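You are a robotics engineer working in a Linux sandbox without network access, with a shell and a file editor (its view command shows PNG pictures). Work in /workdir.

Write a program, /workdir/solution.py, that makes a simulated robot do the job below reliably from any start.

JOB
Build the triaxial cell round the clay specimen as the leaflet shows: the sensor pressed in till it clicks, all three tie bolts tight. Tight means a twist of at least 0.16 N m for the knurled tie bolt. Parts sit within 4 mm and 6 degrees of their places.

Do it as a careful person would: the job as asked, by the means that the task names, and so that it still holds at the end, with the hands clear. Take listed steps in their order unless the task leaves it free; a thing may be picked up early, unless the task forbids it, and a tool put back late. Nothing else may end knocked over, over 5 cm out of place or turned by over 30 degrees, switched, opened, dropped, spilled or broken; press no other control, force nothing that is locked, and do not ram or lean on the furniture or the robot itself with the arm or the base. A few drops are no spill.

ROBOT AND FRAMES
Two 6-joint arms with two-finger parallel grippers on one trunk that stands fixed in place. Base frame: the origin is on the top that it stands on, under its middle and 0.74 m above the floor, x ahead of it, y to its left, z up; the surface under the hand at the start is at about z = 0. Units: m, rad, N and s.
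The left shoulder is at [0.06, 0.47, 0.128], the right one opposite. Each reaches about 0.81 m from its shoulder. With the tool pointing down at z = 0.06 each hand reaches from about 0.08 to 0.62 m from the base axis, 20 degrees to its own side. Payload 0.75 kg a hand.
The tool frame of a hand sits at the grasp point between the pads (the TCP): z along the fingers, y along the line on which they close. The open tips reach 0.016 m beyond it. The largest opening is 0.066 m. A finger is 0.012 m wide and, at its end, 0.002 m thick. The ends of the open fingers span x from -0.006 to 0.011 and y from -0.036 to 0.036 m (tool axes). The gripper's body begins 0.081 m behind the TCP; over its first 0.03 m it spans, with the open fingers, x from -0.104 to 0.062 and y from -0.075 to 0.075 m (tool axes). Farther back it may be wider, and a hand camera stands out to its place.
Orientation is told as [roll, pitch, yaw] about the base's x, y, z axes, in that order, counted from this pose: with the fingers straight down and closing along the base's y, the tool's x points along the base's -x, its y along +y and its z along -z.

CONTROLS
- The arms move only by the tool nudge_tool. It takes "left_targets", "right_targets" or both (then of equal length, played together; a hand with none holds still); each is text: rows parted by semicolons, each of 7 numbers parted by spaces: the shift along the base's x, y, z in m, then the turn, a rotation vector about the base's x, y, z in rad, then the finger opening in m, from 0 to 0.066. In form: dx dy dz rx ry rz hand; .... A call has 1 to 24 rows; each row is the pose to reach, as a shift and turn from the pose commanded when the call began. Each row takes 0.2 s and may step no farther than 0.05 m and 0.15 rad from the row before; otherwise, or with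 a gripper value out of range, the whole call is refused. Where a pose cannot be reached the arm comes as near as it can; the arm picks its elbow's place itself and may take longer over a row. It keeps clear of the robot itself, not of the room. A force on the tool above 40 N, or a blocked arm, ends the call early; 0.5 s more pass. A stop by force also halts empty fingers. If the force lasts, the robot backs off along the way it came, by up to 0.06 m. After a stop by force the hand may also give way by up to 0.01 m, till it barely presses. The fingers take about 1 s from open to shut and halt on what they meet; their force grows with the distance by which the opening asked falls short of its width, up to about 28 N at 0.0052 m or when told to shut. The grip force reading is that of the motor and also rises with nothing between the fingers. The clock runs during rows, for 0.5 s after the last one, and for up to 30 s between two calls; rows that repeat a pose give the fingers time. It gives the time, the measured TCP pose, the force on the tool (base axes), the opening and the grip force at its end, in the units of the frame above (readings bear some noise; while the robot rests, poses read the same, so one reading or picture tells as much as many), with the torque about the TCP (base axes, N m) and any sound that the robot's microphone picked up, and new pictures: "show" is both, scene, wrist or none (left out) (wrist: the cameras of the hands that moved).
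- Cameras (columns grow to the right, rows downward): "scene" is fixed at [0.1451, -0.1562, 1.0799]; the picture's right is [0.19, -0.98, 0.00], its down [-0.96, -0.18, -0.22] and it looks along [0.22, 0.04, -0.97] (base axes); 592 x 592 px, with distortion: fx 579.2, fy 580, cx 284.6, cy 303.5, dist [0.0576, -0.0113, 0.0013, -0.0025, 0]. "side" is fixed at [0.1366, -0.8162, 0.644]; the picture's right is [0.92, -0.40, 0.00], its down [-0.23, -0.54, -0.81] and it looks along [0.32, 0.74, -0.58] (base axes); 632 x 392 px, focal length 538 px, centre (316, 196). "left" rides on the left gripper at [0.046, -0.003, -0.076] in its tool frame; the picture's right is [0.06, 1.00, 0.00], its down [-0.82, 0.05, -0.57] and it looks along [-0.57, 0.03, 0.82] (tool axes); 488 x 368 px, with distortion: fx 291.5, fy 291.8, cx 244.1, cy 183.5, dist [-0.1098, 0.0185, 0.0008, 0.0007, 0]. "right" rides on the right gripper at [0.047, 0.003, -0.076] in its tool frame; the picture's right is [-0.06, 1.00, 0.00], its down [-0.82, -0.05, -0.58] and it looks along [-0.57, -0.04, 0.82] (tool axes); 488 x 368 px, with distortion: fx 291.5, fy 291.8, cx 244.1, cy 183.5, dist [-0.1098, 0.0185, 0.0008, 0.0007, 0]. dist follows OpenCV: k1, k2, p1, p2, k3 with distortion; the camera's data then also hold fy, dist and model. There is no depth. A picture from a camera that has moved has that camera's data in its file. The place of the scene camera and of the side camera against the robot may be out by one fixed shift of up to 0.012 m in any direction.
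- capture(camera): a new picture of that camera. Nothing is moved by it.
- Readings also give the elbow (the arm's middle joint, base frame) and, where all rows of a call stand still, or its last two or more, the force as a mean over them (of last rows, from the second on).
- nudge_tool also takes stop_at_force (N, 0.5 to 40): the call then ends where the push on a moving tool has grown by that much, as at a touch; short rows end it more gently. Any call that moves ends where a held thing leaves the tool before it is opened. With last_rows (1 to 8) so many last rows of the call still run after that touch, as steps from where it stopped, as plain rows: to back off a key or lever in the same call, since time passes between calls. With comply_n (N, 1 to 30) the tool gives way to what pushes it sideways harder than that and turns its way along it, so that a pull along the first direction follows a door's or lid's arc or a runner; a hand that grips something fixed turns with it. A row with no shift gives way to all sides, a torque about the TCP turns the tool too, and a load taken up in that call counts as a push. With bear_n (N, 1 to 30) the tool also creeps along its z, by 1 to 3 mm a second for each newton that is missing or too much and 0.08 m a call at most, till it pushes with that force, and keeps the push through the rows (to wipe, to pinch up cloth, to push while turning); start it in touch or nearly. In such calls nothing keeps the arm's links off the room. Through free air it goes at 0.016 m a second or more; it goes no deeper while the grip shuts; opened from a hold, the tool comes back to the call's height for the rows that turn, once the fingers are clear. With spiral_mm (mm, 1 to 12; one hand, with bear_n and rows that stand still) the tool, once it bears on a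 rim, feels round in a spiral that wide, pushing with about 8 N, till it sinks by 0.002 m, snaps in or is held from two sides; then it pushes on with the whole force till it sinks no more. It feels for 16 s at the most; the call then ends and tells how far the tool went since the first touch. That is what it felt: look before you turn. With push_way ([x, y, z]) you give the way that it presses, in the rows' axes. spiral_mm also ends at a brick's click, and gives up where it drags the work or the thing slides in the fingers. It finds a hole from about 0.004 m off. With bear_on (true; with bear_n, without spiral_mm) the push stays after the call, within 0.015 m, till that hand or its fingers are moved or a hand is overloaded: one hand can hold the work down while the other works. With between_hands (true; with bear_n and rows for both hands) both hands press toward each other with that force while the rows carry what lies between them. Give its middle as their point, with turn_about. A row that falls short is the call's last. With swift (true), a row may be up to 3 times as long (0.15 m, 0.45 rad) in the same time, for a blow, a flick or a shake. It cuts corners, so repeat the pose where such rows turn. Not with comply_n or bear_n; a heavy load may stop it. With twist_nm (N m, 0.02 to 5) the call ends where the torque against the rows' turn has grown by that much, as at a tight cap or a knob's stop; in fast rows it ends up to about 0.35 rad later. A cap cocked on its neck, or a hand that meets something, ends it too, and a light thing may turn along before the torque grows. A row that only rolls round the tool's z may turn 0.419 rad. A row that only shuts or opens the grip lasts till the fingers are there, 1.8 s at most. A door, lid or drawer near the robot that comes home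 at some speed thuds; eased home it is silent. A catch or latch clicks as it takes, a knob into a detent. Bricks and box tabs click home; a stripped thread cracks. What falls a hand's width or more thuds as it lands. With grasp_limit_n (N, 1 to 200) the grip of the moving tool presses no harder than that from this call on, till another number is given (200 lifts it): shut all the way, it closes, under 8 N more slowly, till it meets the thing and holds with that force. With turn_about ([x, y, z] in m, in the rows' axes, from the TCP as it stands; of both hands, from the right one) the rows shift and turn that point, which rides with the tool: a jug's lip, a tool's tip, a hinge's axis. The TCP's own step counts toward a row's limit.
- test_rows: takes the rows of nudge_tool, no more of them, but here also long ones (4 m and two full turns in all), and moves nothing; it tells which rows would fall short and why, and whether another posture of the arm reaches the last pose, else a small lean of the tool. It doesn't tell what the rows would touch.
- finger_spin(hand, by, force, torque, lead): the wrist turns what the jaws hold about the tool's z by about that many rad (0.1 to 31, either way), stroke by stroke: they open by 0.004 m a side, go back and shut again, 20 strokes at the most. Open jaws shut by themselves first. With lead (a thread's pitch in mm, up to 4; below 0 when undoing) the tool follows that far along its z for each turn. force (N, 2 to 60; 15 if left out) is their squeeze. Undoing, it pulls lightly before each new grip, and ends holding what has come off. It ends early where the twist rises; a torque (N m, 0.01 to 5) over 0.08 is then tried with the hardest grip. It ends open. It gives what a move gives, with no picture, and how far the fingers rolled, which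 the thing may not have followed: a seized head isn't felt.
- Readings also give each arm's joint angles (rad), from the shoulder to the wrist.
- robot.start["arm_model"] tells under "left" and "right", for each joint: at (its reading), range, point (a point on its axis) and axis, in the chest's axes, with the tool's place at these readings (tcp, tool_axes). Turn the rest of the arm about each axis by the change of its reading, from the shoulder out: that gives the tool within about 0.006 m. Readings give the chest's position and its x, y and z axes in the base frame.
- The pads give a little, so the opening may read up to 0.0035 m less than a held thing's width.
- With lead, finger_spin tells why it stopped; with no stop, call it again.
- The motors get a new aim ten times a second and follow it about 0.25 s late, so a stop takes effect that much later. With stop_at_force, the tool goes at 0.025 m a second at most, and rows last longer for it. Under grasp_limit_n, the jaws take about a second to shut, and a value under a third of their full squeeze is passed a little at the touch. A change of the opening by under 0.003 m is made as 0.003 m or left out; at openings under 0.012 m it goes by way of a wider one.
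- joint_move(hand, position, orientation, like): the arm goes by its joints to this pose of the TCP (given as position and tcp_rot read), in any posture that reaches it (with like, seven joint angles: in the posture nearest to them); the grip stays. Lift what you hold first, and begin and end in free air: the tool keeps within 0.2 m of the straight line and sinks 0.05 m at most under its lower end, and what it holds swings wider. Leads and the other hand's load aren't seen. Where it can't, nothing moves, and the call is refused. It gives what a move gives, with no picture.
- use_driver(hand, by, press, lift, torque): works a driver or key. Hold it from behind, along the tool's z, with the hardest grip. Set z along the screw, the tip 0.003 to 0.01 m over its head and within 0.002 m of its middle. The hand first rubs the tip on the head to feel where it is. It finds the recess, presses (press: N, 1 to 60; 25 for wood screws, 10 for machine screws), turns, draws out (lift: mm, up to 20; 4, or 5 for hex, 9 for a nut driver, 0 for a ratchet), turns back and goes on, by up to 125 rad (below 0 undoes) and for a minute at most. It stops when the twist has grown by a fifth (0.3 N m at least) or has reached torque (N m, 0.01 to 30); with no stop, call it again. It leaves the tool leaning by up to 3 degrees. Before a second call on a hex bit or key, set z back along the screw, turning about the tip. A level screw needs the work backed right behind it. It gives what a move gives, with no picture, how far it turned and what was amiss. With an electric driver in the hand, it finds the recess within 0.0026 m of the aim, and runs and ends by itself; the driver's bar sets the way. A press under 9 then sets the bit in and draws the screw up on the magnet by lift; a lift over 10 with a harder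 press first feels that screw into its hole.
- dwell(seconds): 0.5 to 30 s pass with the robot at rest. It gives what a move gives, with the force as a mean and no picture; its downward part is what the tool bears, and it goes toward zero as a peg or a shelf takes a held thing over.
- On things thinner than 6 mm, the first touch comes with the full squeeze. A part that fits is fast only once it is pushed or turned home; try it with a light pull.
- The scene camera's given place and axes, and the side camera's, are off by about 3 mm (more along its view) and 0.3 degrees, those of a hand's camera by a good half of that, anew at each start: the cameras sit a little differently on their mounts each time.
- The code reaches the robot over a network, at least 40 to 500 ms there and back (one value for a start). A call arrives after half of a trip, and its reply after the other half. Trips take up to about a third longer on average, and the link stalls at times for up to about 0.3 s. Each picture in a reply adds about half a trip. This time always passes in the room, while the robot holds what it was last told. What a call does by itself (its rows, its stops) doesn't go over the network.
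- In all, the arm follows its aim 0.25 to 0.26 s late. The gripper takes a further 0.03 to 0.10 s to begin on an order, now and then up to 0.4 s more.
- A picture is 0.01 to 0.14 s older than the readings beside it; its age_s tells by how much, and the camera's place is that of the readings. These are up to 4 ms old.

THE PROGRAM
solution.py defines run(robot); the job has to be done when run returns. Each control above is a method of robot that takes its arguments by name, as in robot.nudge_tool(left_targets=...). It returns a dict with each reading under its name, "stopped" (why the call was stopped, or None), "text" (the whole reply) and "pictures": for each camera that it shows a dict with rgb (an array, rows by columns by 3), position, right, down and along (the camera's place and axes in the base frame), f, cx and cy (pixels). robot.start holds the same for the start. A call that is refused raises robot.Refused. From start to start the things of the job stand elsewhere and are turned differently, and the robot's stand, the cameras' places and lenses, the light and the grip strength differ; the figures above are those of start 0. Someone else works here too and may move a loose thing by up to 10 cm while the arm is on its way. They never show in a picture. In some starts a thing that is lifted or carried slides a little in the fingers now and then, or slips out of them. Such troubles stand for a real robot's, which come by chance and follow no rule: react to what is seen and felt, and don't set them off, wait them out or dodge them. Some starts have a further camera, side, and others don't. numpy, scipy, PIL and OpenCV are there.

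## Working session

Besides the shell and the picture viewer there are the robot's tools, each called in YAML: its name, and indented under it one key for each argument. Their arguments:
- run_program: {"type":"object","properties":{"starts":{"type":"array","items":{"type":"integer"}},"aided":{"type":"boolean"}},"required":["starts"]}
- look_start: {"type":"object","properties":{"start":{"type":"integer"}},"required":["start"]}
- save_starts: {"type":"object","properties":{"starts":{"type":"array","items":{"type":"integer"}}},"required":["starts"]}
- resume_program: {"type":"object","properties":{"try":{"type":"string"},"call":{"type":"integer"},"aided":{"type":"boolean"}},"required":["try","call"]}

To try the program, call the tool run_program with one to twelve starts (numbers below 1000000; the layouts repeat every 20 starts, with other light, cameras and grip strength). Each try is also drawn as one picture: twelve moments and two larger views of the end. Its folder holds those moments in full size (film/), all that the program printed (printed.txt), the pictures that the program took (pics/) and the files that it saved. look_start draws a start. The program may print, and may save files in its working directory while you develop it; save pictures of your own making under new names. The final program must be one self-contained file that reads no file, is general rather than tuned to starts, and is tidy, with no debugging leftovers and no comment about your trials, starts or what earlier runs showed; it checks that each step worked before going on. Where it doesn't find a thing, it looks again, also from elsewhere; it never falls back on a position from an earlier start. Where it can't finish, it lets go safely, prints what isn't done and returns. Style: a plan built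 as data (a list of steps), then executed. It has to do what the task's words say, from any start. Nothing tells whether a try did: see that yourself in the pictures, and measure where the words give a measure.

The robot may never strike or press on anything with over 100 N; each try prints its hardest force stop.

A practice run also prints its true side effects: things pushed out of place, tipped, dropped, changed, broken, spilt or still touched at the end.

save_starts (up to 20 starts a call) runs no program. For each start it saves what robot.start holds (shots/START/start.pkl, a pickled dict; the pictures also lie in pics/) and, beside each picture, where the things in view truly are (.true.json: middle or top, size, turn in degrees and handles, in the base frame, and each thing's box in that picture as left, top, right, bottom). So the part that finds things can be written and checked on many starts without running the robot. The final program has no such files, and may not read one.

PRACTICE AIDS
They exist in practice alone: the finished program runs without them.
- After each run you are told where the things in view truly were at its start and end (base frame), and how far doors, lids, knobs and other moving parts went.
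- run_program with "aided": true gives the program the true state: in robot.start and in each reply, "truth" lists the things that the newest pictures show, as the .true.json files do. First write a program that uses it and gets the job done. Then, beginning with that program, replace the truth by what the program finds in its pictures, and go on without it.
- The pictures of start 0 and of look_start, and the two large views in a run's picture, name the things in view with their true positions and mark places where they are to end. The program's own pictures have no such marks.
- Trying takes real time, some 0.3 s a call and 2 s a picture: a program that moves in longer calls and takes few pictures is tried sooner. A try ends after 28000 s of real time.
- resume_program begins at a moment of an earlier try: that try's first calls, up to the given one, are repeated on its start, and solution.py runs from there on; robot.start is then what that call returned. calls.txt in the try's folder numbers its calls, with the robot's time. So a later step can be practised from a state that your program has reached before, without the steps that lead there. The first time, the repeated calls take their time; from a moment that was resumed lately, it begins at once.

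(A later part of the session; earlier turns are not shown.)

View /workdir/runs/035_start702/film.png

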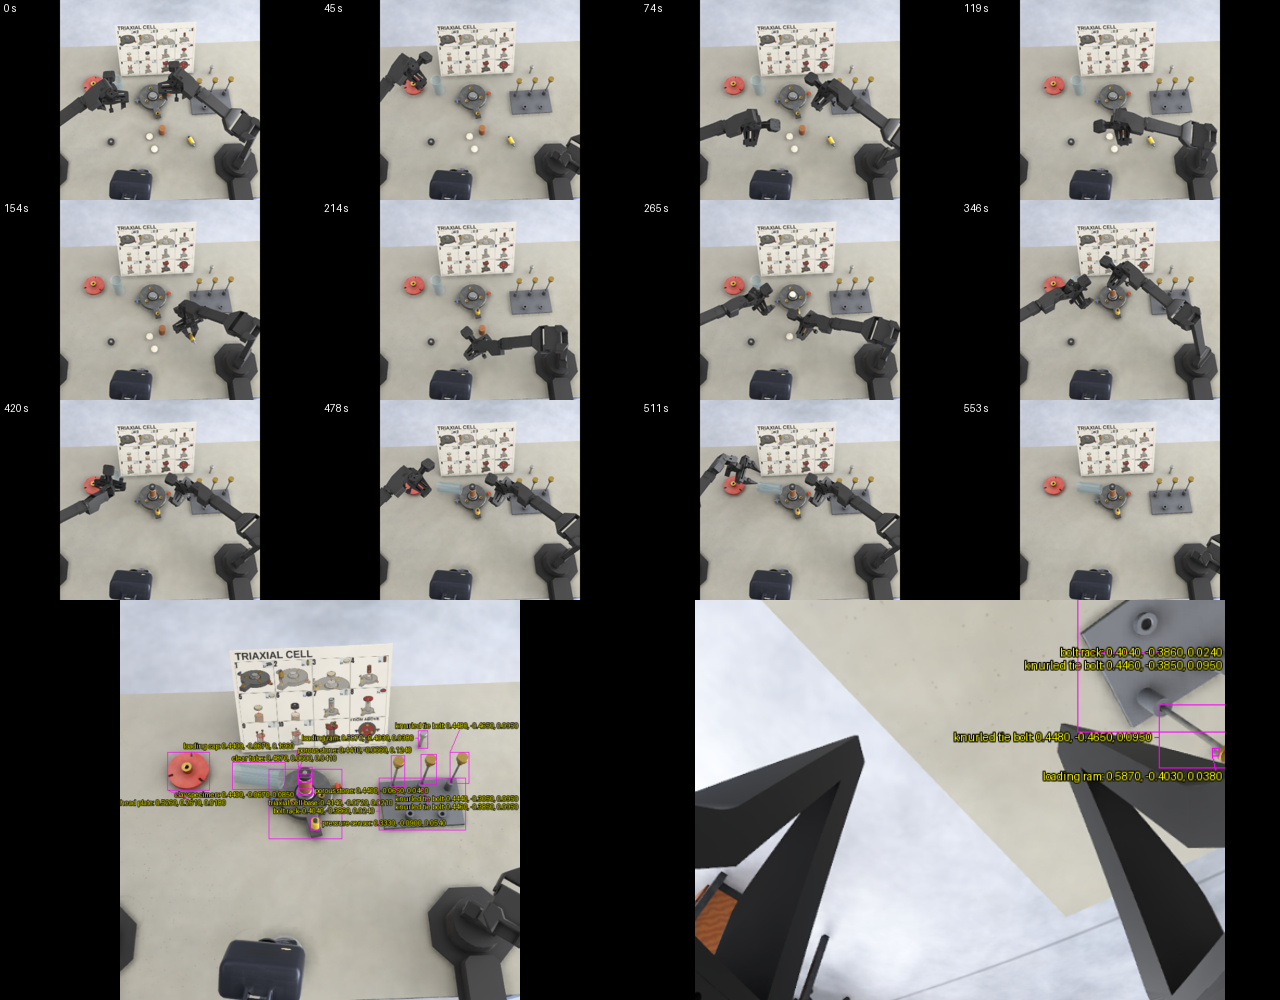

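```bash
cd /workdir && ls runs/035_start702 runs/035_start702/film && ls runs/035_start702/pics | tail -40 && tail -60 runs/035_start702/calls.txt | cut -c1-220
```

```text
runs/035_start702:
calls.txt
film
film.png
pics
printed.txt
solution.py

runs/035_start702/film:
00_0s.png
01_45s.png
02_74s.png
03_119s.png
04_154s.png
05_214s.png
06_265s.png
07_346s.png
08_420s.png
09_478s.png
10_511s.png
11_553s.png
269_left.json
269_left.png
271_left.json
271_left.png
274_scene.json
274_scene.png
276_left.json
276_left.png
277_scene.json
277_scene.png
280_left.json
280_left.png
283_scene.json
283_scene.png
286_left.json
286_left.png
287_scene.json
287_scene.png
289_left.json
289_left.png
292_scene.json
292_scene.png
294_left.json
294_left.png
295_scene.json
295_scene.png
298_left.json
298_left.png
301_scene.json
301_scene.png
304_left.json
304_left.png
305_scene.json
305_scene.png
308_left.json
308_left.png
311_scene.json
311_scene.png
314_left.json
314_left.png
226 419.8 s nudge_tool
227 423.4 s nudge_tool
228 424.2 s joint_move
229 426.5 s nudge_tool
230 429.4 s nudge_tool
231 429.5 s capture
232 434.4 s nudge_tool
233 434.6 s capture
234 434.9 s capture
235 441.6 s nudge_tool
236 441.7 s capture
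237 444.2 s nudge_tool
238 444.3 s capture
239 445.6 s nudge_tool
240 448.8 s nudge_tool
241 448.9 s capture
242 454.0 s nudge_tool
243 454.1 s capture
244 454.5 s capture
245 463.1 s nudge_tool
246 464.7 s nudge_tool
247 464.9 s capture
248 466.1 s nudge_tool
249 469.3 s nudge_tool
250 469.4 s capture
251 475.9 s nudge_tool
252 477.4 s nudge_tool
253 477.5 s capture
254 477.9 s capture
255 485.9 s nudge_tool
256 486.1 s capture
257 487.3 s nudge_tool
258 490.4 s nudge_tool
259 490.6 s capture
260 495.8 s nudge_tool
261 495.9 s capture
262 496.4 s capture
263 505.2 s nudge_tool
264 506.5 s nudge_tool
265 506.6 s capture
266 507.9 s nudge_tool
267 510.7 s nudge_tool
268 510.9 s capture
269 517.4 s nudge_tool
270 518.5 s nudge_tool
271 518.7 s capture
272 519.0 s capture
273 525.4 s nudge_tool
274 526.5 s nudge_tool
275 526.7 s capture
276 527.9 s nudge_tool
277 530.7 s nudge_tool
278 530.9 s capture
279 537.5 s nudge_tool
280 538.5 s nudge_tool
281 538.7 s capture
282 544.5 s nudge_tool
283 545.6 s nudge_tool
284 551.3 s nudge_tool
285 552.9 s nudge_tool
```

```bash
cd /workdir && sed -n 208,235p runs/035_start702/calls.txt | cut -c1-200; ls runs/035_start702/pics | grep png | tail -42 | head -24; cat src/b_shapes.py
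```

```text
208 392.3 s capture
209 392.6 s capture
210 394.2 s nudge_tool
211 397.4 s nudge_tool
212 397.5 s capture
213 397.9 s capture
214 398.2 s capture
215 403.8 s nudge_tool
216 403.9 s capture
217 406.4 s nudge_tool
218 406.5 s capture
219 408.1 s nudge_tool
220 410.6 s nudge_tool
221 410.7 s capture
222 412.3 s nudge_tool
223 413.6 s nudge_tool
224 416.1 s nudge_tool
225 416.2 s capture
226 419.8 s nudge_tool
227 423.4 s nudge_tool
228 424.2 s joint_move
229 426.5 s nudge_tool
230 429.4 s nudge_tool
231 429.5 s capture
232 434.4 s nudge_tool
233 434.6 s capture
234 434.9 s capture
235 441.6 s nudge_tool
216_right.png
218_right.png
223_right.png
226_right.png
231_right.png
232_left.png
234_right.png
235_left.png
237_right.png
238_left.png
240_right.png
241_left.png
244_right.png
245_left.png
246_scene.png
248_left.png
250_left.png
253_left.png
257_left.png
264_scene.png
266_left.png
267_scene.png
269_left.png
271_left.png


# ---------------------------------------------------------------- the shapes of the parts (given in mm)

Drum = namedtuple('Drum', 'x y low high radius edges')      # edges: top rim, bottom rim, sides, gleam
Spot = namedtuple('Spot', 'point colour')
# Upright, the fingertips have to stay above the floor. Lying, a part may also be taken at other heights and widths.
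# The squeeze and the weight are in N.
Grip = namedtuple('Grip', 'height floor width squeeze weight others', defaults=[()])
Shape = namedtuple('Shape', 'drums spots lines blocks grip symmetry', defaults=((), (), None, None))


def drum(low, high, radius, edges='', at=(0, 0)):
    return Drum(at[0] * MM, at[1] * MM, low * MM, high * MM, radius * MM, edges)


def spots(colour, *points):
    return [Spot(np.array(point) * MM, colour) for point in points]


def ring(radius, height, count, phase=0.0):
    return radius * level(phase + np.arange(count) * 2 * np.pi / count) + height * Z


def lines(*corners):
    return [np.array(pair) * MM for pair in zip(corners, corners[1:])]


def block(low, high, frame=np.eye(4)):
    return frame @ shift(np.add(low, high) * MM / 2), np.subtract(high, low) * MM / 2


HARDEST = 200
BOLT_CIRCLE, INSERT_TOP, PORT = 46, 34, np.array([0, -110, 36])
BOLT_TURNS = turn(Z, np.arange(3) * 2 * np.pi / 3)
INSERTS, SLOTS = BOLT_TURNS @ [0, BOLT_CIRCLE, INSERT_TOP], BOLT_TURNS @ [0, BOLT_CIRCLE, 12]
PEDESTAL_TOP, GASKET_TOP, RACK_TOP = 42, 24, 8
BOLT_SOCKETS, EMPTY_SOCKETS = [(-80, 0), (0, 0), (80, 0)], [(-42, -84), (42, -84)]
LEAFLET_FACE = rigid(turn(X, np.radians(-30)), 3 * MM * Z)

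BASE = Shape(
    drums=[drum(0, 22.6, 75, 't'), drum(22.6, 24, 73.5), drum(24, 24, 30.4, 't'), drum(24, 28.8, 25.5, 't'),
           drum(29, PEDESTAL_TOP, 17.2, 't'), drum(24, 36, 10.9, 't', PORT), drum(36, 36, 6.7, 't', PORT)]
    + [part for at in INSERTS for part in (drum(24, 34, 9, 't', at), drum(34, 34, 5.2, 't', at))],
    lines=lines((-16, -80, 22.8), (-16, -128.5, 22.8), (16, -128.5, 22.8), (16, -80, 22.8)),
    blocks=[block((-16, -129, 0), (16, -70, 24)), block((-106, -16, 0), (106, 16, 30))],
    spots=spots('steel', (0, 0, 42)) + spots('iron', *ring(63, 24, 6), (0, -86, 24))
    + spots('brass', PORT + 8.5 * X, PORT - 8.5 * X, *(INSERTS + 6.5 * X), *(INSERTS - 6.5 * X))
    + spots('-iron', *ring(92, 20, 4, np.pi / 4)),
    symmetry=1)
SENSOR = Shape(
    drums=[drum(-10, 20.4, 11.5, 'tbs'), drum(20.4, 22, 10.1, 't'), drum(22, 29, 6, 'tbs'), drum(29, 30, 5, 't'),
           drum(-17, -10, 12, 'bs'), drum(-29, -17, 4.8, 'bs')],
    spots=spots('yellow', (0, 0, 6), (0, 0, -3), (0, 0, 15)) + spots('steel', (0, 0, -20), (0, 0, -26))
    + spots('black', (0, 0, 27)),
    grip=Grip(6 * MM, -18 * MM, 23 * MM, HARDEST, 0.5, np.array([(16, 23), (-4, 23), (-14.5, 24), (-26.5, 10)]) * MM))
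STONE = Shape(
    drums=[drum(0, 8, 17.5, 'tb')],
    spots=spots('stone', (0, 0, 8), *ring(12, 8, 5)) + spots('-stone', *ring(27, 4, 8)),
    grip=Grip(4 * MM, 0, 35 * MM, HARDEST, 0.2))
CLAY = Shape(
    drums=[drum(0, 69, 17.5, 'bs'), drum(69, 69.7, 17.1, 't')],
    spots=spots('clay', (0, 0, 35), (0, 0, 8), *ring(12, 66, 4), *ring(12, 12, 4, np.pi / 4)),
    grip=Grip(52 * MM, 0, 35 * MM, 4, 1.0))
CAP = Shape(
    drums=[drum(0, 14.8, 17.5, 'b'), drum(14.8, 15.5, 17.4, 't'), drum(16, 16, 6.35, 't')],
    spots=spots('steel', (0, 0, 16)) + spots('black', *ring(12, 16, 6)) + spots('-black', *ring(32, 8, 6)),
    grip=Grip(10 * MM, 0, 35 * MM, HARDEST, 0.2))
TUBE = Shape(
    drums=[drum(0, 132, 30, 'tbs')],
    spots=spots('glass', (0, 0, 66), *ring(24, 125, 6), *ring(24, 10, 6), *ring(24, 66, 6)),
    grip=Grip(112 * MM, 0, 60 * MM, HARDEST, 0.8))
HEAD = Shape(
    drums=[drum(6, 18, 57, 'tb'), drum(0, 6, 25.5), drum(18, 36, 14, 't'), drum(36, 36, 6.7, 't')],
    lines=[line @ rotation.T for rotation in BOLT_TURNS
           for line in lines((-3.5, 56, 18), (-3.5, 42.6, 18), (3.5, 42.6, 18), (3.5, 56, 18))],
    spots=spots('-red', (0, 0, 36)) + spots('red', *ring(48, 18, 6)) + spots('brass', *ring(10, 36, 3))
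    + spots('-red', *ring(47, 18, 3, np.pi / 2), *ring(53, 18, 3, np.pi / 2)),
    grip=Grip(27 * MM, 19 * MM, 28 * MM, HARDEST, 3.0), symmetry=3)
BOLT = Shape(
    drums=[drum(172.65, 174, 12.9, 't'), drum(160.7, 172.65, 13.45, 'tbs'), drum(147, 160.7, 4.5),
           drum(144, 147, 7.75, 'b'), drum(0, 144, 3, 'bs')],
    spots=spots('brass', (0, 0, 170), *ring(8, 170, 4)) + spots('shaft', (0, 0, 120), (0, 0, 60)),
    grip=Grip(167 * MM, 155 * MM, 27 * MM, 26, 0.8))
RAM = Shape(
    drums=[drum(61, 74, 9.85, 'tbs'), drum(74, 75, 8.7), drum(0, 61, 4.9, 'bs')],
    spots=spots('steel', (0, 0, 75), *ring(5, 75, 3)) + spots('shaft', (0, 0, 42), (0, 0, 30), (0, 0, 18), (0, 0, 5))
    + spots('-shaft', *ring(13, 25, 6)),
    grip=Grip(68 * MM, 55 * MM, 20 * MM, HARDEST, 0.4))
# From afar the polished ram on its side blends with its shadow, but for a pale stripe that mirrors the room above.
FALLEN_RAM = RAM._replace(
    drums=[part._replace(edges=part.edges.replace('s', 'g')) for part in RAM.drums],
    spots=spots('steel', (-8, 0, 68), *[(-4, 0, z) for z in (54, 38, 22, 6)], (-7, -3, 68), (-7, 3, 68))
    + spots('-steel', *itertools.product([0], (-6, 6), (54, 38, 22, 6))))
RACK = Shape(
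    drums=[drum(RACK_TOP, 48, 9, 't', at) for at in BOLT_SOCKETS]
    + [drum(RACK_TOP, 34, 10, '', at) for at in EMPTY_SOCKETS],
    lines=lines((-110, -112, 8), (-110, 28, 8), (110, 28, 8), (110, -112, 8), (-110, -112, 8)),
    blocks=[block((-110, -112, 0), (110, 28, RACK_TOP))],
    spots=spots('brass', *[(x, 0, 182) for x in (0, -80, 80, -87, 87)], (0, 8, 182), (0, -8, 182))
    + spots('iron', *itertools.product((-100, 0, 100), (-102, -50), [8])),
    symmetry=1)
LEAFLET = Shape(
    drums=[],
    lines=[carry(LEAFLET_FACE, line)
           for line in lines((-210, 0, 0), (210, 0, 0), (210, 0, 297), (-210, 0, 297), (-210, 0, 0))],
    blocks=[block((-210, 0, 0), (210, 5, 300), LEAFLET_FACE), block((-210, 0, 0), (210, 193, 10))],
    spots=[Spot(carry(LEAFLET_FACE, np.array([x, 0, z]) * MM)[0], colour) for colour, x, z in (
        [('paper', x, z) for x in (0, -200, 200, -100, 100) for z in (8, 150, 290)]
        + [('-paper', x, z) for x in (-225, 225) for z in (30, 150, 270)]
        + [('-paper', x, -15) for x in (-150, 0, 150)])],
    symmetry=1)

LONG_PARTS = ('sensor', 'clay', 'tube', 'bolt', 'ram')
SHAPES = {'base': BASE, 'rack': RACK, 'leaflet': LEAFLET, 'head': HEAD, 'clay': CLAY, 'sensor': SENSOR,
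          'stone 1': STONE, 'stone 2': STONE, 'cap': CAP, 'tube': TUBE, 'ram': RAM,
          'bolt 1': BOLT, 'bolt 2': BOLT, 'bolt 3': BOLT}


def guise(name, lying):
    """The shape that a part shows when it rests on the table."""
    return FALLEN_RAM if lying and name == 'ram' else SHAPES[name]


def axis_ends(shape):
    return np.outer([min(part.low for part in shape.drums), max(part.high for part in shape.drums)], Z)


def skin(shape):
    """Points all over the drums of a shape."""
    points = []
    for x, y, low, high, radius, _ in shape.drums:
        for height in np.linspace(low, high, int((high - low) / 0.015) + 2):
            points.append(ring(radius, height, int(radius / 0.003) + 2) + [x, y, 0])
    return np.vstack(points)


# ---------------------------------------------------------------- the shape of the robot

FINGER_SECTIONS = np.array([(16, -6, 6.5, 0, 2), (-10, -14, 11, 3.5, 13), (-32, -22, 16, 6, 23),
                            (-48, -28, 27, 8, 27), (-72, -22, 22, 11, 30)])
HAND_BALLS = [[(x, y, -93, 18) for x in (-14, 14) for y in (-60, -30, 0, 30, 60)],
              [(50, 0, -81, 14), (32, 0, -92, 10)],
              [(-83, -12, -106, 25), (-83, 12, -106, 25), (-48, 0, -118, 18)],
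              [(0, -15, -122, 30), (0, 15, -122, 30), (0, 0, -160, 36), (0, 0, -200, 42)]]
FIXTURES = Shape(drums=[drum(0, 50, 48), drum(50, 140, 32), drum(140, 600, 45, at=(-60, 0))]
                 + [part for at in SHOULDER.values()
                    for part in (drum(0, 150, 105, at=at / MM), drum(150, 185, 80, at=at / MM))], spots=[])


def finger(side, opening, heights):
    """Points round one finger at these places along the tool's axis."""
    x_low, x_high, y_in, y_out = (np.interp(heights, *FINGER_SECTIONS[::-1, [0, k]].T) for k in (1, 2, 3, 4))
    corners = ((x_low, y_in), (x_high, y_in), (x_low, y_out), (x_high, y_out), ((x_low + x_high) / 2, y_out))
    return np.vstack([np.c_[x, side * (y + opening / MM / 2), heights] for x, y in corners]) * MM


def robot_links(hand, tools, opening, heights=(16, 8, -2, -12, -23, -35, -48, -66)):
    """For tool frames, the links of an arm as groups of balls: their centres and radii. The fingers come first."""
    links = []
    for side in (-1, 1):
        points = finger(side, opening, np.array(heights))
        links.append((carry(tools, points), np.zeros(len(points))))
    links += [(carry(tools, np.array(balls)[:, :3] * MM), np.array(balls)[:, 3] * MM) for balls in HAND_BALLS]
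    angles = inverse(shift(-SHOULDER[hand]) @ tools)
    elbow = SHOULDER[hand] + turn(Z, angles[..., 0]) @ turn(Y, angles[..., 1]) @ UPPER_ARM
    wrist = tools[..., :3, 3] - HAND_LENGTH * tools[..., :3, 2]
    for end, shares, radii in ((wrist, np.linspace(0, 0.86, 7), [52, 45, 32, 30, 30, 34, 40]),
                               (SHOULDER[hand], np.linspace(0.13, 0.37, 3), [42, 32, 32])):
        links.append((elbow[..., None, :] + shares[:, None] * (end - elbow)[..., None, :], np.array(radii) * MM))
    return links


class Solids:
    """Drums and blocks in the room, to measure distances to and to cast rays at."""

    def __init__(self, placed):
        frames, halves, self.round = [], [], []
        for shape, pose in placed:
            drums = [(shift([x, y, (low + high) / 2]), (radius, radius, (high - low) / 2))
                     for x, y, low, high, radius, _ in shape.drums if high > low]
            for frame, half in drums + list(shape.blocks):
                frames.append(pose @ frame)
                halves.append(half)
            self.round += [True] * len(drums) + [False] * len(shape.blocks)
        self.inward = inv(np.reshape(frames, (-1, 4, 4)))
        self.halves, self.round = np.reshape(halves, (-1, 3)), np.array(self.round, bool)

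    def distance(self, points, far=0.12):
        """From each point to the nearest solid, up to the far limit."""
        flat = points.reshape(-1, 3)
        nearest = np.full(len(flat), far)
        for inward, half, is_round in zip(self.inward, self.halves, self.round):
            local = flat @ inward[:3, :3].T + inward[:3, 3]
            near = np.flatnonzero((np.abs(local[:, 0]) < half[0] + far) & (np.abs(local[:, 1]) < half[1] + far))
            out = np.abs(local[near]) - half
            if is_round:
                out = np.c_[np.hypot(local[near, 0], local[near, 1]) - half[0], out[:, 2]]
            nearest[near] = np.minimum(nearest[near], norm(np.maximum(out, 0), axis=1) + np.minimum(out.max(1), 0))
        return nearest.reshape(points.shape[:-1])

    def hide(self, points, eye, grown):
        """Which points have a drum, grown by that much, between them and the eye."""
        inward, halves = self.inward[self.round], self.halves[self.round] + grown
        start = carry(inward, points)
        ray = carry(inward, eye[None]) - start + 1e-9
        ends = (np.array([-1, 1])[:, None, None] * halves[:, 2:] - start[..., 2]) / ray[..., 2]
        first, last = np.maximum(ends.min(0), 0), np.minimum(ends.max(0), 1)
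        closest = np.clip(-(start * ray)[..., :2].sum(-1) / (ray[..., :2] ** 2).sum(-1), first, last)
        return ((first < last) & (norm((start + closest[..., None] * ray)[..., :2], axis=-1) < halves[:, :1])).any(0)
```

```bash
cd /workdir && cat src/f_planner.py src/g_arms.py
```

```text
# ---------------------------------------------------------------- choosing poses and ways

BODY_MARGIN, ARM_MARGIN, WAY_MARGIN = 5 * MM, 12 * MM, 20 * MM
LINE_OF_SIGHT = np.array([0, -0.15, 1]) / np.hypot(0.15, 1)
GRASP_TILTS, GRASP_SPINS = np.radians(np.arange(-150, 151, 7.5)), np.radians(np.arange(0, 360, 10))
TIP_GAP, STAND_OFF, LIFT = 1.5 * MM, 70 * MM, 50 * MM
Choice = namedtuple('Choice', 'cost hand grasp width opening')


def release_opening(shape):
    return min(shape.grip.width + 14 * MM, WIDE_OPEN)


def sweep(arc):
    """Turns about z all along a clockwise arc, from its end back to its start."""
    return rigid(turn(Z, np.linspace(-arc, 0, int(arc / 0.25) + 2)))


def joint_length(steps):
    """About how far, in metres, the hand goes in these steps of the joints."""
    return norm(steps * [0.45, 0.45, 0.35, 0.17, 0.2, 0.13], axis=-1)


class Planner:
    """Tells which poses an arm can take, and finds ways between them."""

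    def __init__(self, world):
        self.world = world
        self.tried = {hand: [] for hand in HANDS}       # a second attempt is better made with another grasp

    def ease(self, hand, tools):
        """How far, in rad, the nearest joint is from its end. A stretched arm is unsteady, so the elbow counts less."""
        angles = self.world.angles_for(hand, tools)
        return np.minimum((angles - JOINT_LOW) / [1, 1, 3, 1, 1, 1], JOINT_HIGH - angles).min(-1)

    def balls(self, hand, tools=None):
        """An arm and its load as centres and radii, where it is or at these tool frames."""
        world, load = self.world, self.world.held(hand)
        tools = world.tool(hand)[None] if tools is None else tools
        links = robot_links(hand, tools, world.opening[hand])
        if load:
            points = carry(tools @ world.value[load], skin(world.shape[load]))
            links.append((points, np.zeros(points.shape[1])))
        return (np.vstack([centres.reshape(-1, 3) for centres, _ in links]),
                np.concatenate([np.tile(radii, len(tools)) for _, radii in links]))

    def clearance(self, hand, tools, opening, ignore=(), other_arm=None, table=True):
        """For each tool frame, the room that the arm and its load have; the bulkier links are asked for more."""
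        world, load = self.world, self.world.held(hand)
        solids, links = world.solids(ignore), robot_links(hand, tools, opening)
        margins = [0, 0] + [BODY_MARGIN] * len(HAND_BALLS) + [ARM_MARGIN] * 2
        if load and load not in ignore:
            links.append((carry(tools @ world.value[load], skin(world.shape[load])), 0))
            margins.append(0)
        room = np.full(tools.shape[:-2], 0.06)
        for (centres, radii), margin in zip(links, margins):
            distance = solids.distance(centres)
            if table or margin:
                distance = np.minimum(distance, centres[..., 2])
            if other_arm:
                apart = (cdist(centres.reshape(-1, 3), other_arm[0]) - other_arm[1]).min(1)
                distance = np.minimum(distance, apart.reshape(distance.shape) - ARM_MARGIN)
            room = np.minimum(room, (distance - radii).min(-1) - margin)
        return room

    def stops(self, hand, end, room):
        """Joint angles for one end of a way, followed by those of places with room above and beside it."""
        angle, radius, height, heading, tilt, roll = to_polar(hand, end)
        tools = from_polar(hand, [
            (angle + aside / radius, max(radius - pull, 0.2), height + rise, heading, tilt * share, roll * share)
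            for rise in (0.02, 0.07, 0.12, 0.18, 0.25, 0.32) for pull in (-0.06, 0, 0.07, 0.16, 0.26)
            for aside, share in ((0, 1), (0, 0.4), (-0.08, 1), (0.08, 1))])
        tools = tools[self.ease(hand, tools) > 0.06]
        return self.world.angles_for(hand, np.vstack([end[None], tools[room(tools) > WAY_MARGIN]]))

    def route(self, hand, goal, margin=WAY_MARGIN):
        """A short one of many ways up, across and down that keeps clear, as joint angles row by row."""
        world, other_arm = self.world, self.balls(OTHER[hand])
        ends = np.array([world.tool(hand), goal])

        def room(tools):
            return self.clearance(hand, tools, world.opening[hand], other_arm=other_arm)

        @cache
        def is_clear(start, end):
            angles = np.linspace(start, end, int(joint_length(np.subtract(end, start)) / 0.015) + 2)
            near_ends = end_room[:, None] + 0.2 * joint_length(angles - np.array([[first[0]], [last[0]]]))
            return (room(world.tools_at(hand, angles)) >= np.minimum(near_ends.min(0), margin)).all()

        end_room = room(ends) - 1.5 * MM
        if end_room[1] < 0 or self.ease(hand, goal) < 0:
            raise Trouble(f'the {hand} arm cannot be where it is needed')
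        first, last = (self.stops(hand, end, room) for end in ends)
        lengths = (joint_length(first - first[0])[:, None] + joint_length(first[:, None] - last)
                   + joint_length(last - last[0]))
        ranks = np.unique(np.geomspace(1, lengths.size, 700).astype(int)) - 1
        for index in np.argsort(lengths, axis=None)[ranks]:
            up, down = divmod(index, len(last))
            corners = [tuple(angles) for angles in (first[0], first[up], last[down], last[0])]
            if is_clear(*corners[:2]) and is_clear(*corners[2:]) and is_clear(*corners[1:3]):
                return self.paced(hand, np.array(corners))
        raise Trouble(f'the {hand} arm has no clear way')

    def paced(self, hand, corners):
        """Rows along a way: short ones at its corners and where there is little room, since the arm trails behind."""
        marks = np.r_[0, np.cumsum(joint_length(np.diff(corners, axis=0)) + 1e-9)]
        along = np.linspace(0, marks[-1], int(marks[-1] / 0.008) + 2)

        def angles_at(places):
            return np.transpose([np.interp(places, marks, joint) for joint in corners.T])

        room = self.clearance(hand, self.world.tools_at(hand, angles_at(along)), self.world.opening[hand])
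        steps = np.clip(np.minimum(0.65 * room, np.sqrt(0.02 * np.abs(along[:, None] - marks).min(1))), 0.008, 0.04)
        rows = np.r_[0, np.cumsum(2 * np.diff(along) / (steps[1:] + steps[:-1]))]
        return angles_at(np.interp(np.linspace(0, rows[-1], int(rows[-1]) + 2)[1:], rows, along))

    def viewpoints(self, hand, target, distances, lowest=0.0):
        """Tool frames in reach from which the hand's camera looks at a point."""
        headings, tilts, distances = (grid.ravel() for grid in np.meshgrid(
            np.radians(np.arange(0, 360, 15)), np.radians(np.arange(-30, 41, 10)), distances))
        eye, axes = self.world.value[hand, 'lens'], attitude(headings, tilts)
        sights = eye[:3, 3] + distances[:, None] * (eye[:3, :3] @ LINE_OF_SIGHT)
        tools = rigid(axes, target - np.einsum('nij,nj->ni', axes, sights))
        radius = norm((tools[:, :3, 3] - SHOULDER[hand])[:, :2], axis=1)
        return tools[(self.ease(hand, tools) > 0.1) & (tools[:, 2, 3] > lowest) & (radius > 0.2)]

    def first_clear(self, hand, tools, costs, other_arm, room=WAY_MARGIN + 5 * MM):
        """The cheapest of these tool frames that has room."""
        order = np.argsort(costs)
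        for batch in np.array_split(order, len(order) // 20 + 1):
            clear = self.clearance(hand, tools[batch], WIDE_OPEN, other_arm=other_arm) > room if len(batch) else []
            if np.any(clear):
                return tools[batch[clear][0]]
        raise Trouble(f'the {hand} hand has no place to look from')

    def grasps(self, name, pose):
        """Tool frames in a part's frame, by place along its axis, by tilt and by spin about its axis."""
        grip = self.world.shape[name].grip
        if is_lying(pose):
            tilts, spins = GRASP_TILTS, GRASP_SPINS + bearing(pose[2])
            heights = np.array([[grip.height]] + [[height] for height, _ in grip.others])
        else:
            tilts, spins = GRASP_TILTS[np.abs(GRASP_TILTS) < 1.4], GRASP_SPINS
            lowest = grip.floor + TIP_GAP + 6.2 * MM * (np.cos(tilts) + np.abs(np.sin(tilts)))
            heights = np.maximum(grip.height, lowest)[None]
        return rigid(attitude(spins, tilts[:, None]), heights[..., None, None] * Z) @ shift(-PAD * Z)

    def bother(self, hand, name, tools, offsets, opening):
        """What speaks against gripping a part with these tool frames, backing off and moving by the offsets."""
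        stages = np.array([tools, tools @ shift(-0.035 * Z), tools @ shift(-STAND_OFF * Z)]
                          + [shift(way) @ tools for way in offsets])
        ease = self.ease(hand, stages).min(0)
        cost = np.full(ease.shape, np.inf)
        able = (ease > 0.02) & (np.abs(tools[..., 2, 1]) < 0.12) & (tools[..., 2, 2] < -0.2)
        if able.any():
            room = self.clearance(hand, stages[:, able], opening, ignore=[name], table=False).min(0)
            polars = to_polar(hand, tools[able])
            cost[able] = (np.where(room > 2 * MM, 0, np.inf) + 3 * np.exp(-room / 0.007)
                          + 2 * np.exp(-ease[able] / 0.08) + polars[:, 4] ** 2 + 0.03 * polars[:, 3] ** 2)
            for tried in self.tried[hand]:
                cost[able] += 3 * np.exp(-(((tools[able] - tried) * [1.4, 1.4, 1.4, 30]) ** 2).sum((1, 2)))
        return cost

    def can_turn(self, hand, name, tools):
        able = (self.ease(hand, tools) > 0.06) & (tools[..., 2, 2] < -0.5)
        if able.any():
            opening = release_opening(self.world.shape[name])
            able[able] = self.clearance(hand, tools[able], opening, [name], table=False) > 2.5 * MM
        return able

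    def arcs(self, hand, name, tools):
        """For tool frames all round an upright part, through how many rad the hand can turn it clockwise."""
        able = self.can_turn(hand, name, tools)
        reached = np.cumprod([np.roll(able, k, axis=-1) for k in range(len(GRASP_SPINS))], axis=0)
        return GRASP_SPINS[1] * reached[1:].sum(0)

    def swing(self, hand, name, axis, grasp, most):
        """Through how many rad the arm can take a grasp clockwise round an axis."""
        tools = axis @ rigid(turn(Z, -np.arange(0.05, most, 0.05))) @ grasp
        return 0.05 * np.cumprod(self.can_turn(hand, name, tools)).sum()

    def placing(self, hand, name, tools, approach, turning):
        """What speaks against ending with tool frames all round a part; turning weighs the arc that is left."""
        cost = self.bother(hand, name, tools, approach, release_opening(self.world.shape[name]))
        return cost + turning / (self.arcs(hand, name, tools) + 0.01) if turning else cost

    def looks_alike(self, name, seat, turns):
        """Whether a part may sit on its seat turned by these angles."""
        return np.abs(wrap(turns, 2 * np.pi / (1 if is_lying(seat) else self.world.shape[name].symmetry or 36))) < 0.01

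    def endings(self, name, pose, seat, approach, turning=0):
        """For each hand and each grasp of a part, the least that speaks against ending with it on a seat."""
        tools = seat @ self.grasps(name, pose)
        allowed = self.looks_alike(name, seat, GRASP_SPINS - GRASP_SPINS[:, None])
        costs = {hand: self.placing(hand, name, tools, approach, turning) for hand in HANDS}
        return {hand: np.where(allowed, cost[..., None, :], np.inf).min(-1) for hand, cost in costs.items()}

    def choose(self, name, pose, endings=None):
        """The best hand, grasp and opening to take a part with. The usual place and a wide opening are liked best."""
        grip, choices = self.world.shape[name].grip, []
        widths = [grip.width] + [width for _, width in grip.others]
        for place, (grasps, width) in enumerate(zip(self.grasps(name, pose), widths)):
            for hand, (narrow, spare) in itertools.product(HANDS, enumerate((22 * MM, 11 * MM))):
                opening = min(width + spare, WIDE_OPEN)
                costs = self.bother(hand, name, pose @ grasps, [LIFT * Z], opening) + narrow + 0.5 * place
                costs += endings[hand][place] if endings else 0
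                choices.append(Choice(costs.min(), hand, grasps.reshape(-1, 4, 4)[costs.argmin()], width, opening))
        return min(choices, key=lambda choice: choice.cost)

    def best_turn(self, name, seat, approach, turning):
        """How best to turn a held part about its axis on its seat."""
        tools = seat @ rigid(turn(Z, GRASP_SPINS)) @ inv(self.world.value[name])
        costs = self.placing(self.world.holder[name], name, tools, approach, turning)
        costs[~self.looks_alike(name, seat, GRASP_SPINS)] = np.inf
        if costs.min() == np.inf:
            raise Trouble(f'the {name} cannot be set down the way it is held')
        return rigid(turn(Z, GRASP_SPINS[costs.argmin()]))

    def choose_for_turning(self, name, seat):
        """The best hand and first grasp for strokes round a part while it sinks to its seat, and their arc."""
        shape, poses = self.world.shape[name], (self.world.pose(name), seat)
        grasps = self.grasps(name, seat)[0]
        costs = np.array([np.maximum(*(self.placing(hand, name, pose @ grasps, [], 4) for pose in poses))
                          for hand in HANDS])
        if costs.min() == np.inf:
            raise Trouble(f'no hand can turn the {name}')
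        side, tilt, spin = np.unravel_index(costs.argmin(), costs.shape)
        choice = Choice(costs.min(), HANDS[side], grasps[tilt, spin], shape.grip.width, release_opening(shape))
        return choice, min(self.swing(choice.hand, name, pose, choice.grasp, 6) for pose in poses)

    def stopover(self, name, endings):
        """A grasp and a place on the table such that a part put down there can be taken on to its seat."""
        pose, best = self.world.pose(name), (np.inf, None, None)
        least = self.choose(name, pose).cost
        places = table_grid(0.04, (0.12, -0.4), (0.5, 0.4))
        room = self.world.solids([name]).distance(places + 0.02 * Z, 0.15)
        reach = np.max([norm(places - SHOULDER[hand] * (X + Y), axis=1) for hand in HANDS], axis=0)
        rest = np.eye(4)
        if is_lying(pose):
            rest = lying_frame(self.world.shape[name])
            rest = rest @ rigid(turn(Z, bearing(rest[2]) - bearing(pose[2])))
        for place in places[np.argsort(0.2 * reach - room)[:45:3]]:
            for heading in np.radians(np.arange(0, 360, 45) if is_lying(pose) else [0]):
                spot = rigid(turn(Z, heading), place) @ rest
                onward = self.choose(name, spot, endings)
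                if least + onward.cost < best[0]:
                    first = self.choose(name, pose, self.endings(name, pose, spot, [LIFT * Z]))
                    best = min(best, (first.cost + onward.cost, first, spot), key=lambda option: option[0])
            if best[0] < least + 4 or least == np.inf:
                break
        if best[0] == np.inf:
            raise Trouble(f'no hand can bring the {name} to its place')
        return best[1:]


# ---------------------------------------------------------------- driving the arms

COMPLIANCE = np.array([6.4, 6.4, 2.9, 20, 15, 66]) / 1000
SAG_PER_TORQUE = np.array([0, 2.95, 1.4, 9.5, 7.0, 0]) / 1000
FRICTION_BAND = np.array([2.2, 8.5, 8.0, 2.6, 3.2, 2.8]) / 1000
BAND_PER_TORQUE = np.array([0, 1.35, 0, 0, 0, 0]) / 1000
AIM_SCATTER = np.array([1.5, 1.8, 2.5, 2.5, 2.7, 3.2]) / 1000
AIM_LOW, AIM_HIGH = JOINT_LOW - [0.015, 0.015, 0.2, 0.015, 0.1, 0.015], JOINT_HIGH + 0.015
ROW_SHIFT, ROW_TURN, ROWS_PER_CALL = 0.048, 0.145, 24


def weight_torques(angles):
    """What the arm's own weight asks of each joint."""
    tool, motions = forward(angles)
    elbow = turn(Z, angles[0]) @ turn(Y, angles[1]) @ UPPER_ARM
    wrist, hand = carry(tool, np.array([-HAND_LENGTH * Z, [-0.01, 0, -0.115]]))
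    torques = np.zeros(6)
    for centre, weight, joints in ((0.6 * elbow, 7.85, 2), ((elbow + wrist) / 2, 8.34, 4), (hand, 9.81, 6)):
        torques[:joints] -= weight * (motions[:3] - skew(centre) @ motions[3:])[2, :joints]
    return torques


def torques_under(angles, force, point=None):
    """What a force asks of each joint. Its point is told from the shoulder, or else lies between the pads."""
    tool, motions = forward(angles)
    return motions.T @ np.r_[force, np.cross(carry(tool, PAD * Z)[0] if point is None else point, force)]


def sag(angles, load):
    """How far the joints give under the arm's own weight and that of a held part."""
    return SAG_PER_TORQUE * weight_torques(angles) + COMPLIANCE * torques_under(angles, -load * Z)


def friction_band(angles, load):
    return FRICTION_BAND + BAND_PER_TORQUE * np.abs(weight_torques(angles) + torques_under(angles, -load * Z))


def tool_read_at(hand, angles):
    return shift(SHOULDER[hand]) @ forward(angles)[0]


def gap(first, second):
    """How far apart two frames lie, and by how much they are turned."""
    step = log6(inv(first) @ second)
    return norm(step[:3]), norm(step[3:])


def eased(count):
    """Shares of a way, one for each row, that start and end gently."""
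    steps = np.minimum(np.minimum(np.arange(count), np.arange(count)[::-1]) + 0.7, 3)
    return np.cumsum(steps) / steps.sum()


def stray(misses):
    """The largest of some misses, where those in height count less."""
    return norm(misses * [1, 1, 0.45], axis=-1).max()


class Arms:
    """Moves the arms to true poses, making up for the joints' friction, sag and reading errors."""

    def __init__(self, robot, world):
        self.robot, self.world, self.reply = robot, world, robot.start
        self.command, self.heard = {}, ''
        self.jaws = dict.fromkeys(HANDS, WIDE_OPEN)
        self.trim = {hand: np.zeros(6) for hand in HANDS}

    def call(self, control, **arguments):
        try:
            self.reply = reply = getattr(self.robot, control)(**arguments)
        except self.robot.Refused as refusal:
            raise Trouble(f'the robot refused: {refusal}') from refusal
        self.heard += reply['text'].partition('heard:')[2].partition('\n')[0]
        for hand in HANDS:
            self.world.note_angles(hand, read_angles(reply, hand, [read_tool(reply, hand)]))
            self.world.opening[hand] = reply[f'{hand}_opening']
        return reply

    def picture(self, camera):
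        picture = self.robot.capture(camera=camera)['pictures'][camera]
        if camera in HANDS:
            tools = [read_tool(self.reply, camera), read_camera(picture) @ inv(self.world.lens_as_read[camera])]
            self.world.note_angles(camera, read_angles(self.reply, camera, tools))
        return picture

    def load(self, hand):
        held = self.world.held(hand)
        return SHAPES[held].grip.weight if held else 0

    def resting_aims(self, hand, readings):
        """The commands under which the arm, with its load and without friction, rests at these readings."""
        return readings - np.apply_along_axis(sag, -1, readings, self.load(hand)) + self.trim[hand]

    def anchor(self, hand):
        """Tells an arm to stay where it is, so that its command is known: at first, after a stop or a wide miss."""
        self.command[hand] = read_tool(self.reply, hand)
        frame = tool_read_at(hand, np.clip(self.resting_aims(hand, self.world.angles[hand]), AIM_LOW, AIM_HIGH))
        with suppress(Trouble):
            self.call('joint_move', hand=hand, like=list(self.reply[f'{hand}_joint angles']),
                      position=list(frame[:3, 3]),
                      orientation=list(Rotation.from_matrix(frame[:3, :3] @ FINGERS_DOWN).as_euler('xyz')))
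            self.command[hand] = frame

    def send(self, hand, frames, **options):
        """Plays commanded frames as rows; says why they were cut short, if they were."""
        for first in range(0, len(frames), ROWS_PER_CALL):
            chunk, origin = frames[first:first + ROWS_PER_CALL], self.command[hand]
            rows = [np.r_[frame[:3, 3] - origin[:3, 3], log6(frame @ inv(origin))[3:], self.jaws[hand]]
                    for frame in chunk]
            text = ';'.join(' '.join(f'{number:.6f}' for number in row) for row in rows)
            reply = self.call('nudge_tool', **{f'{hand}_targets': text}, **options)
            if reply['stopped'] or 'out of reach' in reply['text']:
                for side in HANDS if 'other arm' in reply['text'] else [hand]:
                    self.anchor(side)
                return reply['stopped'] or 'out of reach'
            self.command[hand] = chunk[-1]
        return None

    def play(self, hand, aims, **options):
        """Plays commanded joint angles, with rows put in where a step would be too long."""
        frames = [self.command[hand]]
        for aim in np.clip(aims, AIM_LOW, AIM_HIGH):
            last, frame = frames[-1], tool_read_at(hand, aim)
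            count = int(np.max(np.divide(gap(last, frame), (ROW_SHIFT, ROW_TURN)))) + 1
            frames += [last @ exp6(log6(inv(last) @ frame) * (k + 1) / count) for k in range(count)]
        return self.send(hand, frames[1:], **options)

    def follow(self, hand, tools, **options):
        """Takes the tool through true frames, one for each row, as far as the arm reaches."""
        readings = self.world.angles_for(hand, np.array(tools))
        count = np.cumprod(((readings > AIM_LOW) & (readings < AIM_HIGH)).all(1)).sum()
        stopped = self.drive(hand, readings[:count], **options) if count else None
        return stopped or ('out of reach' if count < len(tools) else None)

    def drive(self, hand, readings, free=True, **options):
        """Takes the joints through readings, one for each row. In free air it learns from what is left over."""
        path = np.vstack([self.world.angles[hand], readings])
        way = np.clip(np.diff(path, axis=0) / 0.0005, -1, 1) * (np.ptp(path, axis=0) > 0.0012)
        rest = self.resting_aims(hand, path)
        push = way * [friction_band(angles, self.load(hand)) for angles in readings]
        aims = [rest[0] + push[0]] if len(readings) > 1 else []
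        stopped = self.play(hand, aims + list(rest[1:] + push) + [rest[-1] + push[-1]] * 2 + [rest[-1]], **options)
        if free and not stopped:
            left_over = np.clip(path[-1] - self.world.angles[hand], -0.015, 0.015) * np.abs(way[-1])
            learned = np.where(np.abs(left_over) > 2.2 * AIM_SCATTER, 0.6, 0.25) * left_over
            self.trim[hand] = np.clip(self.trim[hand] + learned, -0.025, 0.025)
            if gap(tool_read_at(hand, path[-1]), read_tool(self.reply, hand))[0] > 9 * MM:
                self.anchor(hand)
        return stopped

    def line(self, hand, goal, step=0.01, **options):
        """Goes to a frame in a straight line, by about that much in each row."""
        start = self.world.tool(hand)
        way = log6(inv(start) @ goal)
        count = int(max(norm(way[:3]) / step, norm(way[3:]) / 0.07)) + 1
        return self.follow(hand, [start @ exp6(way * share) for share in eased(count)], **options)

    def circle(self, hand, axis, grasp, angle, step=0.016, **options):
        """Goes round an axis, from a grasp given in that axis's frame."""
        def tools(shares):
            return axis @ rigid(turn(Z, angle * shares)) @ grasp

        length = joint_length(np.diff(self.world.angles_for(hand, tools(np.linspace(0, 1, 20))), axis=0)).sum()
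        return self.follow(hand, tools(eased(int(length / step) + 4)), **options)

    def settle(self, hand, goal, within, points=PAD * Z, **options):
        """Corrects the arm till points that ride with the tool are where the goal puts them."""
        for _ in range(3):
            there = stray(carry(self.world.tool(hand), points) - carry(goal, points)) < within
            if there or self.line(hand, goal, 0.007, **options):
                return

    def push(self, hand, force, point):
        """Leans the joints so that the tool bears with a force on a point that it touches, and eases off again."""
        angles = self.world.angles[hand]
        give = COMPLIANCE * torques_under(angles, force, point - SHOULDER[hand])
        give += np.clip(give / 0.01, -1, 1) * friction_band(angles, self.load(hand))
        shares = np.array([0.2, 0.4, 0.6, 0.8, 1, 1, 1, 1, 0.6, 0.3, 0.1])
        return self.play(hand, self.resting_aims(hand, angles) + np.outer(shares, give))

    def grip(self, hand, opening, **options):
        self.jaws[hand] = opening
        return self.send(hand, [self.command[hand]] * 2, **options)
```

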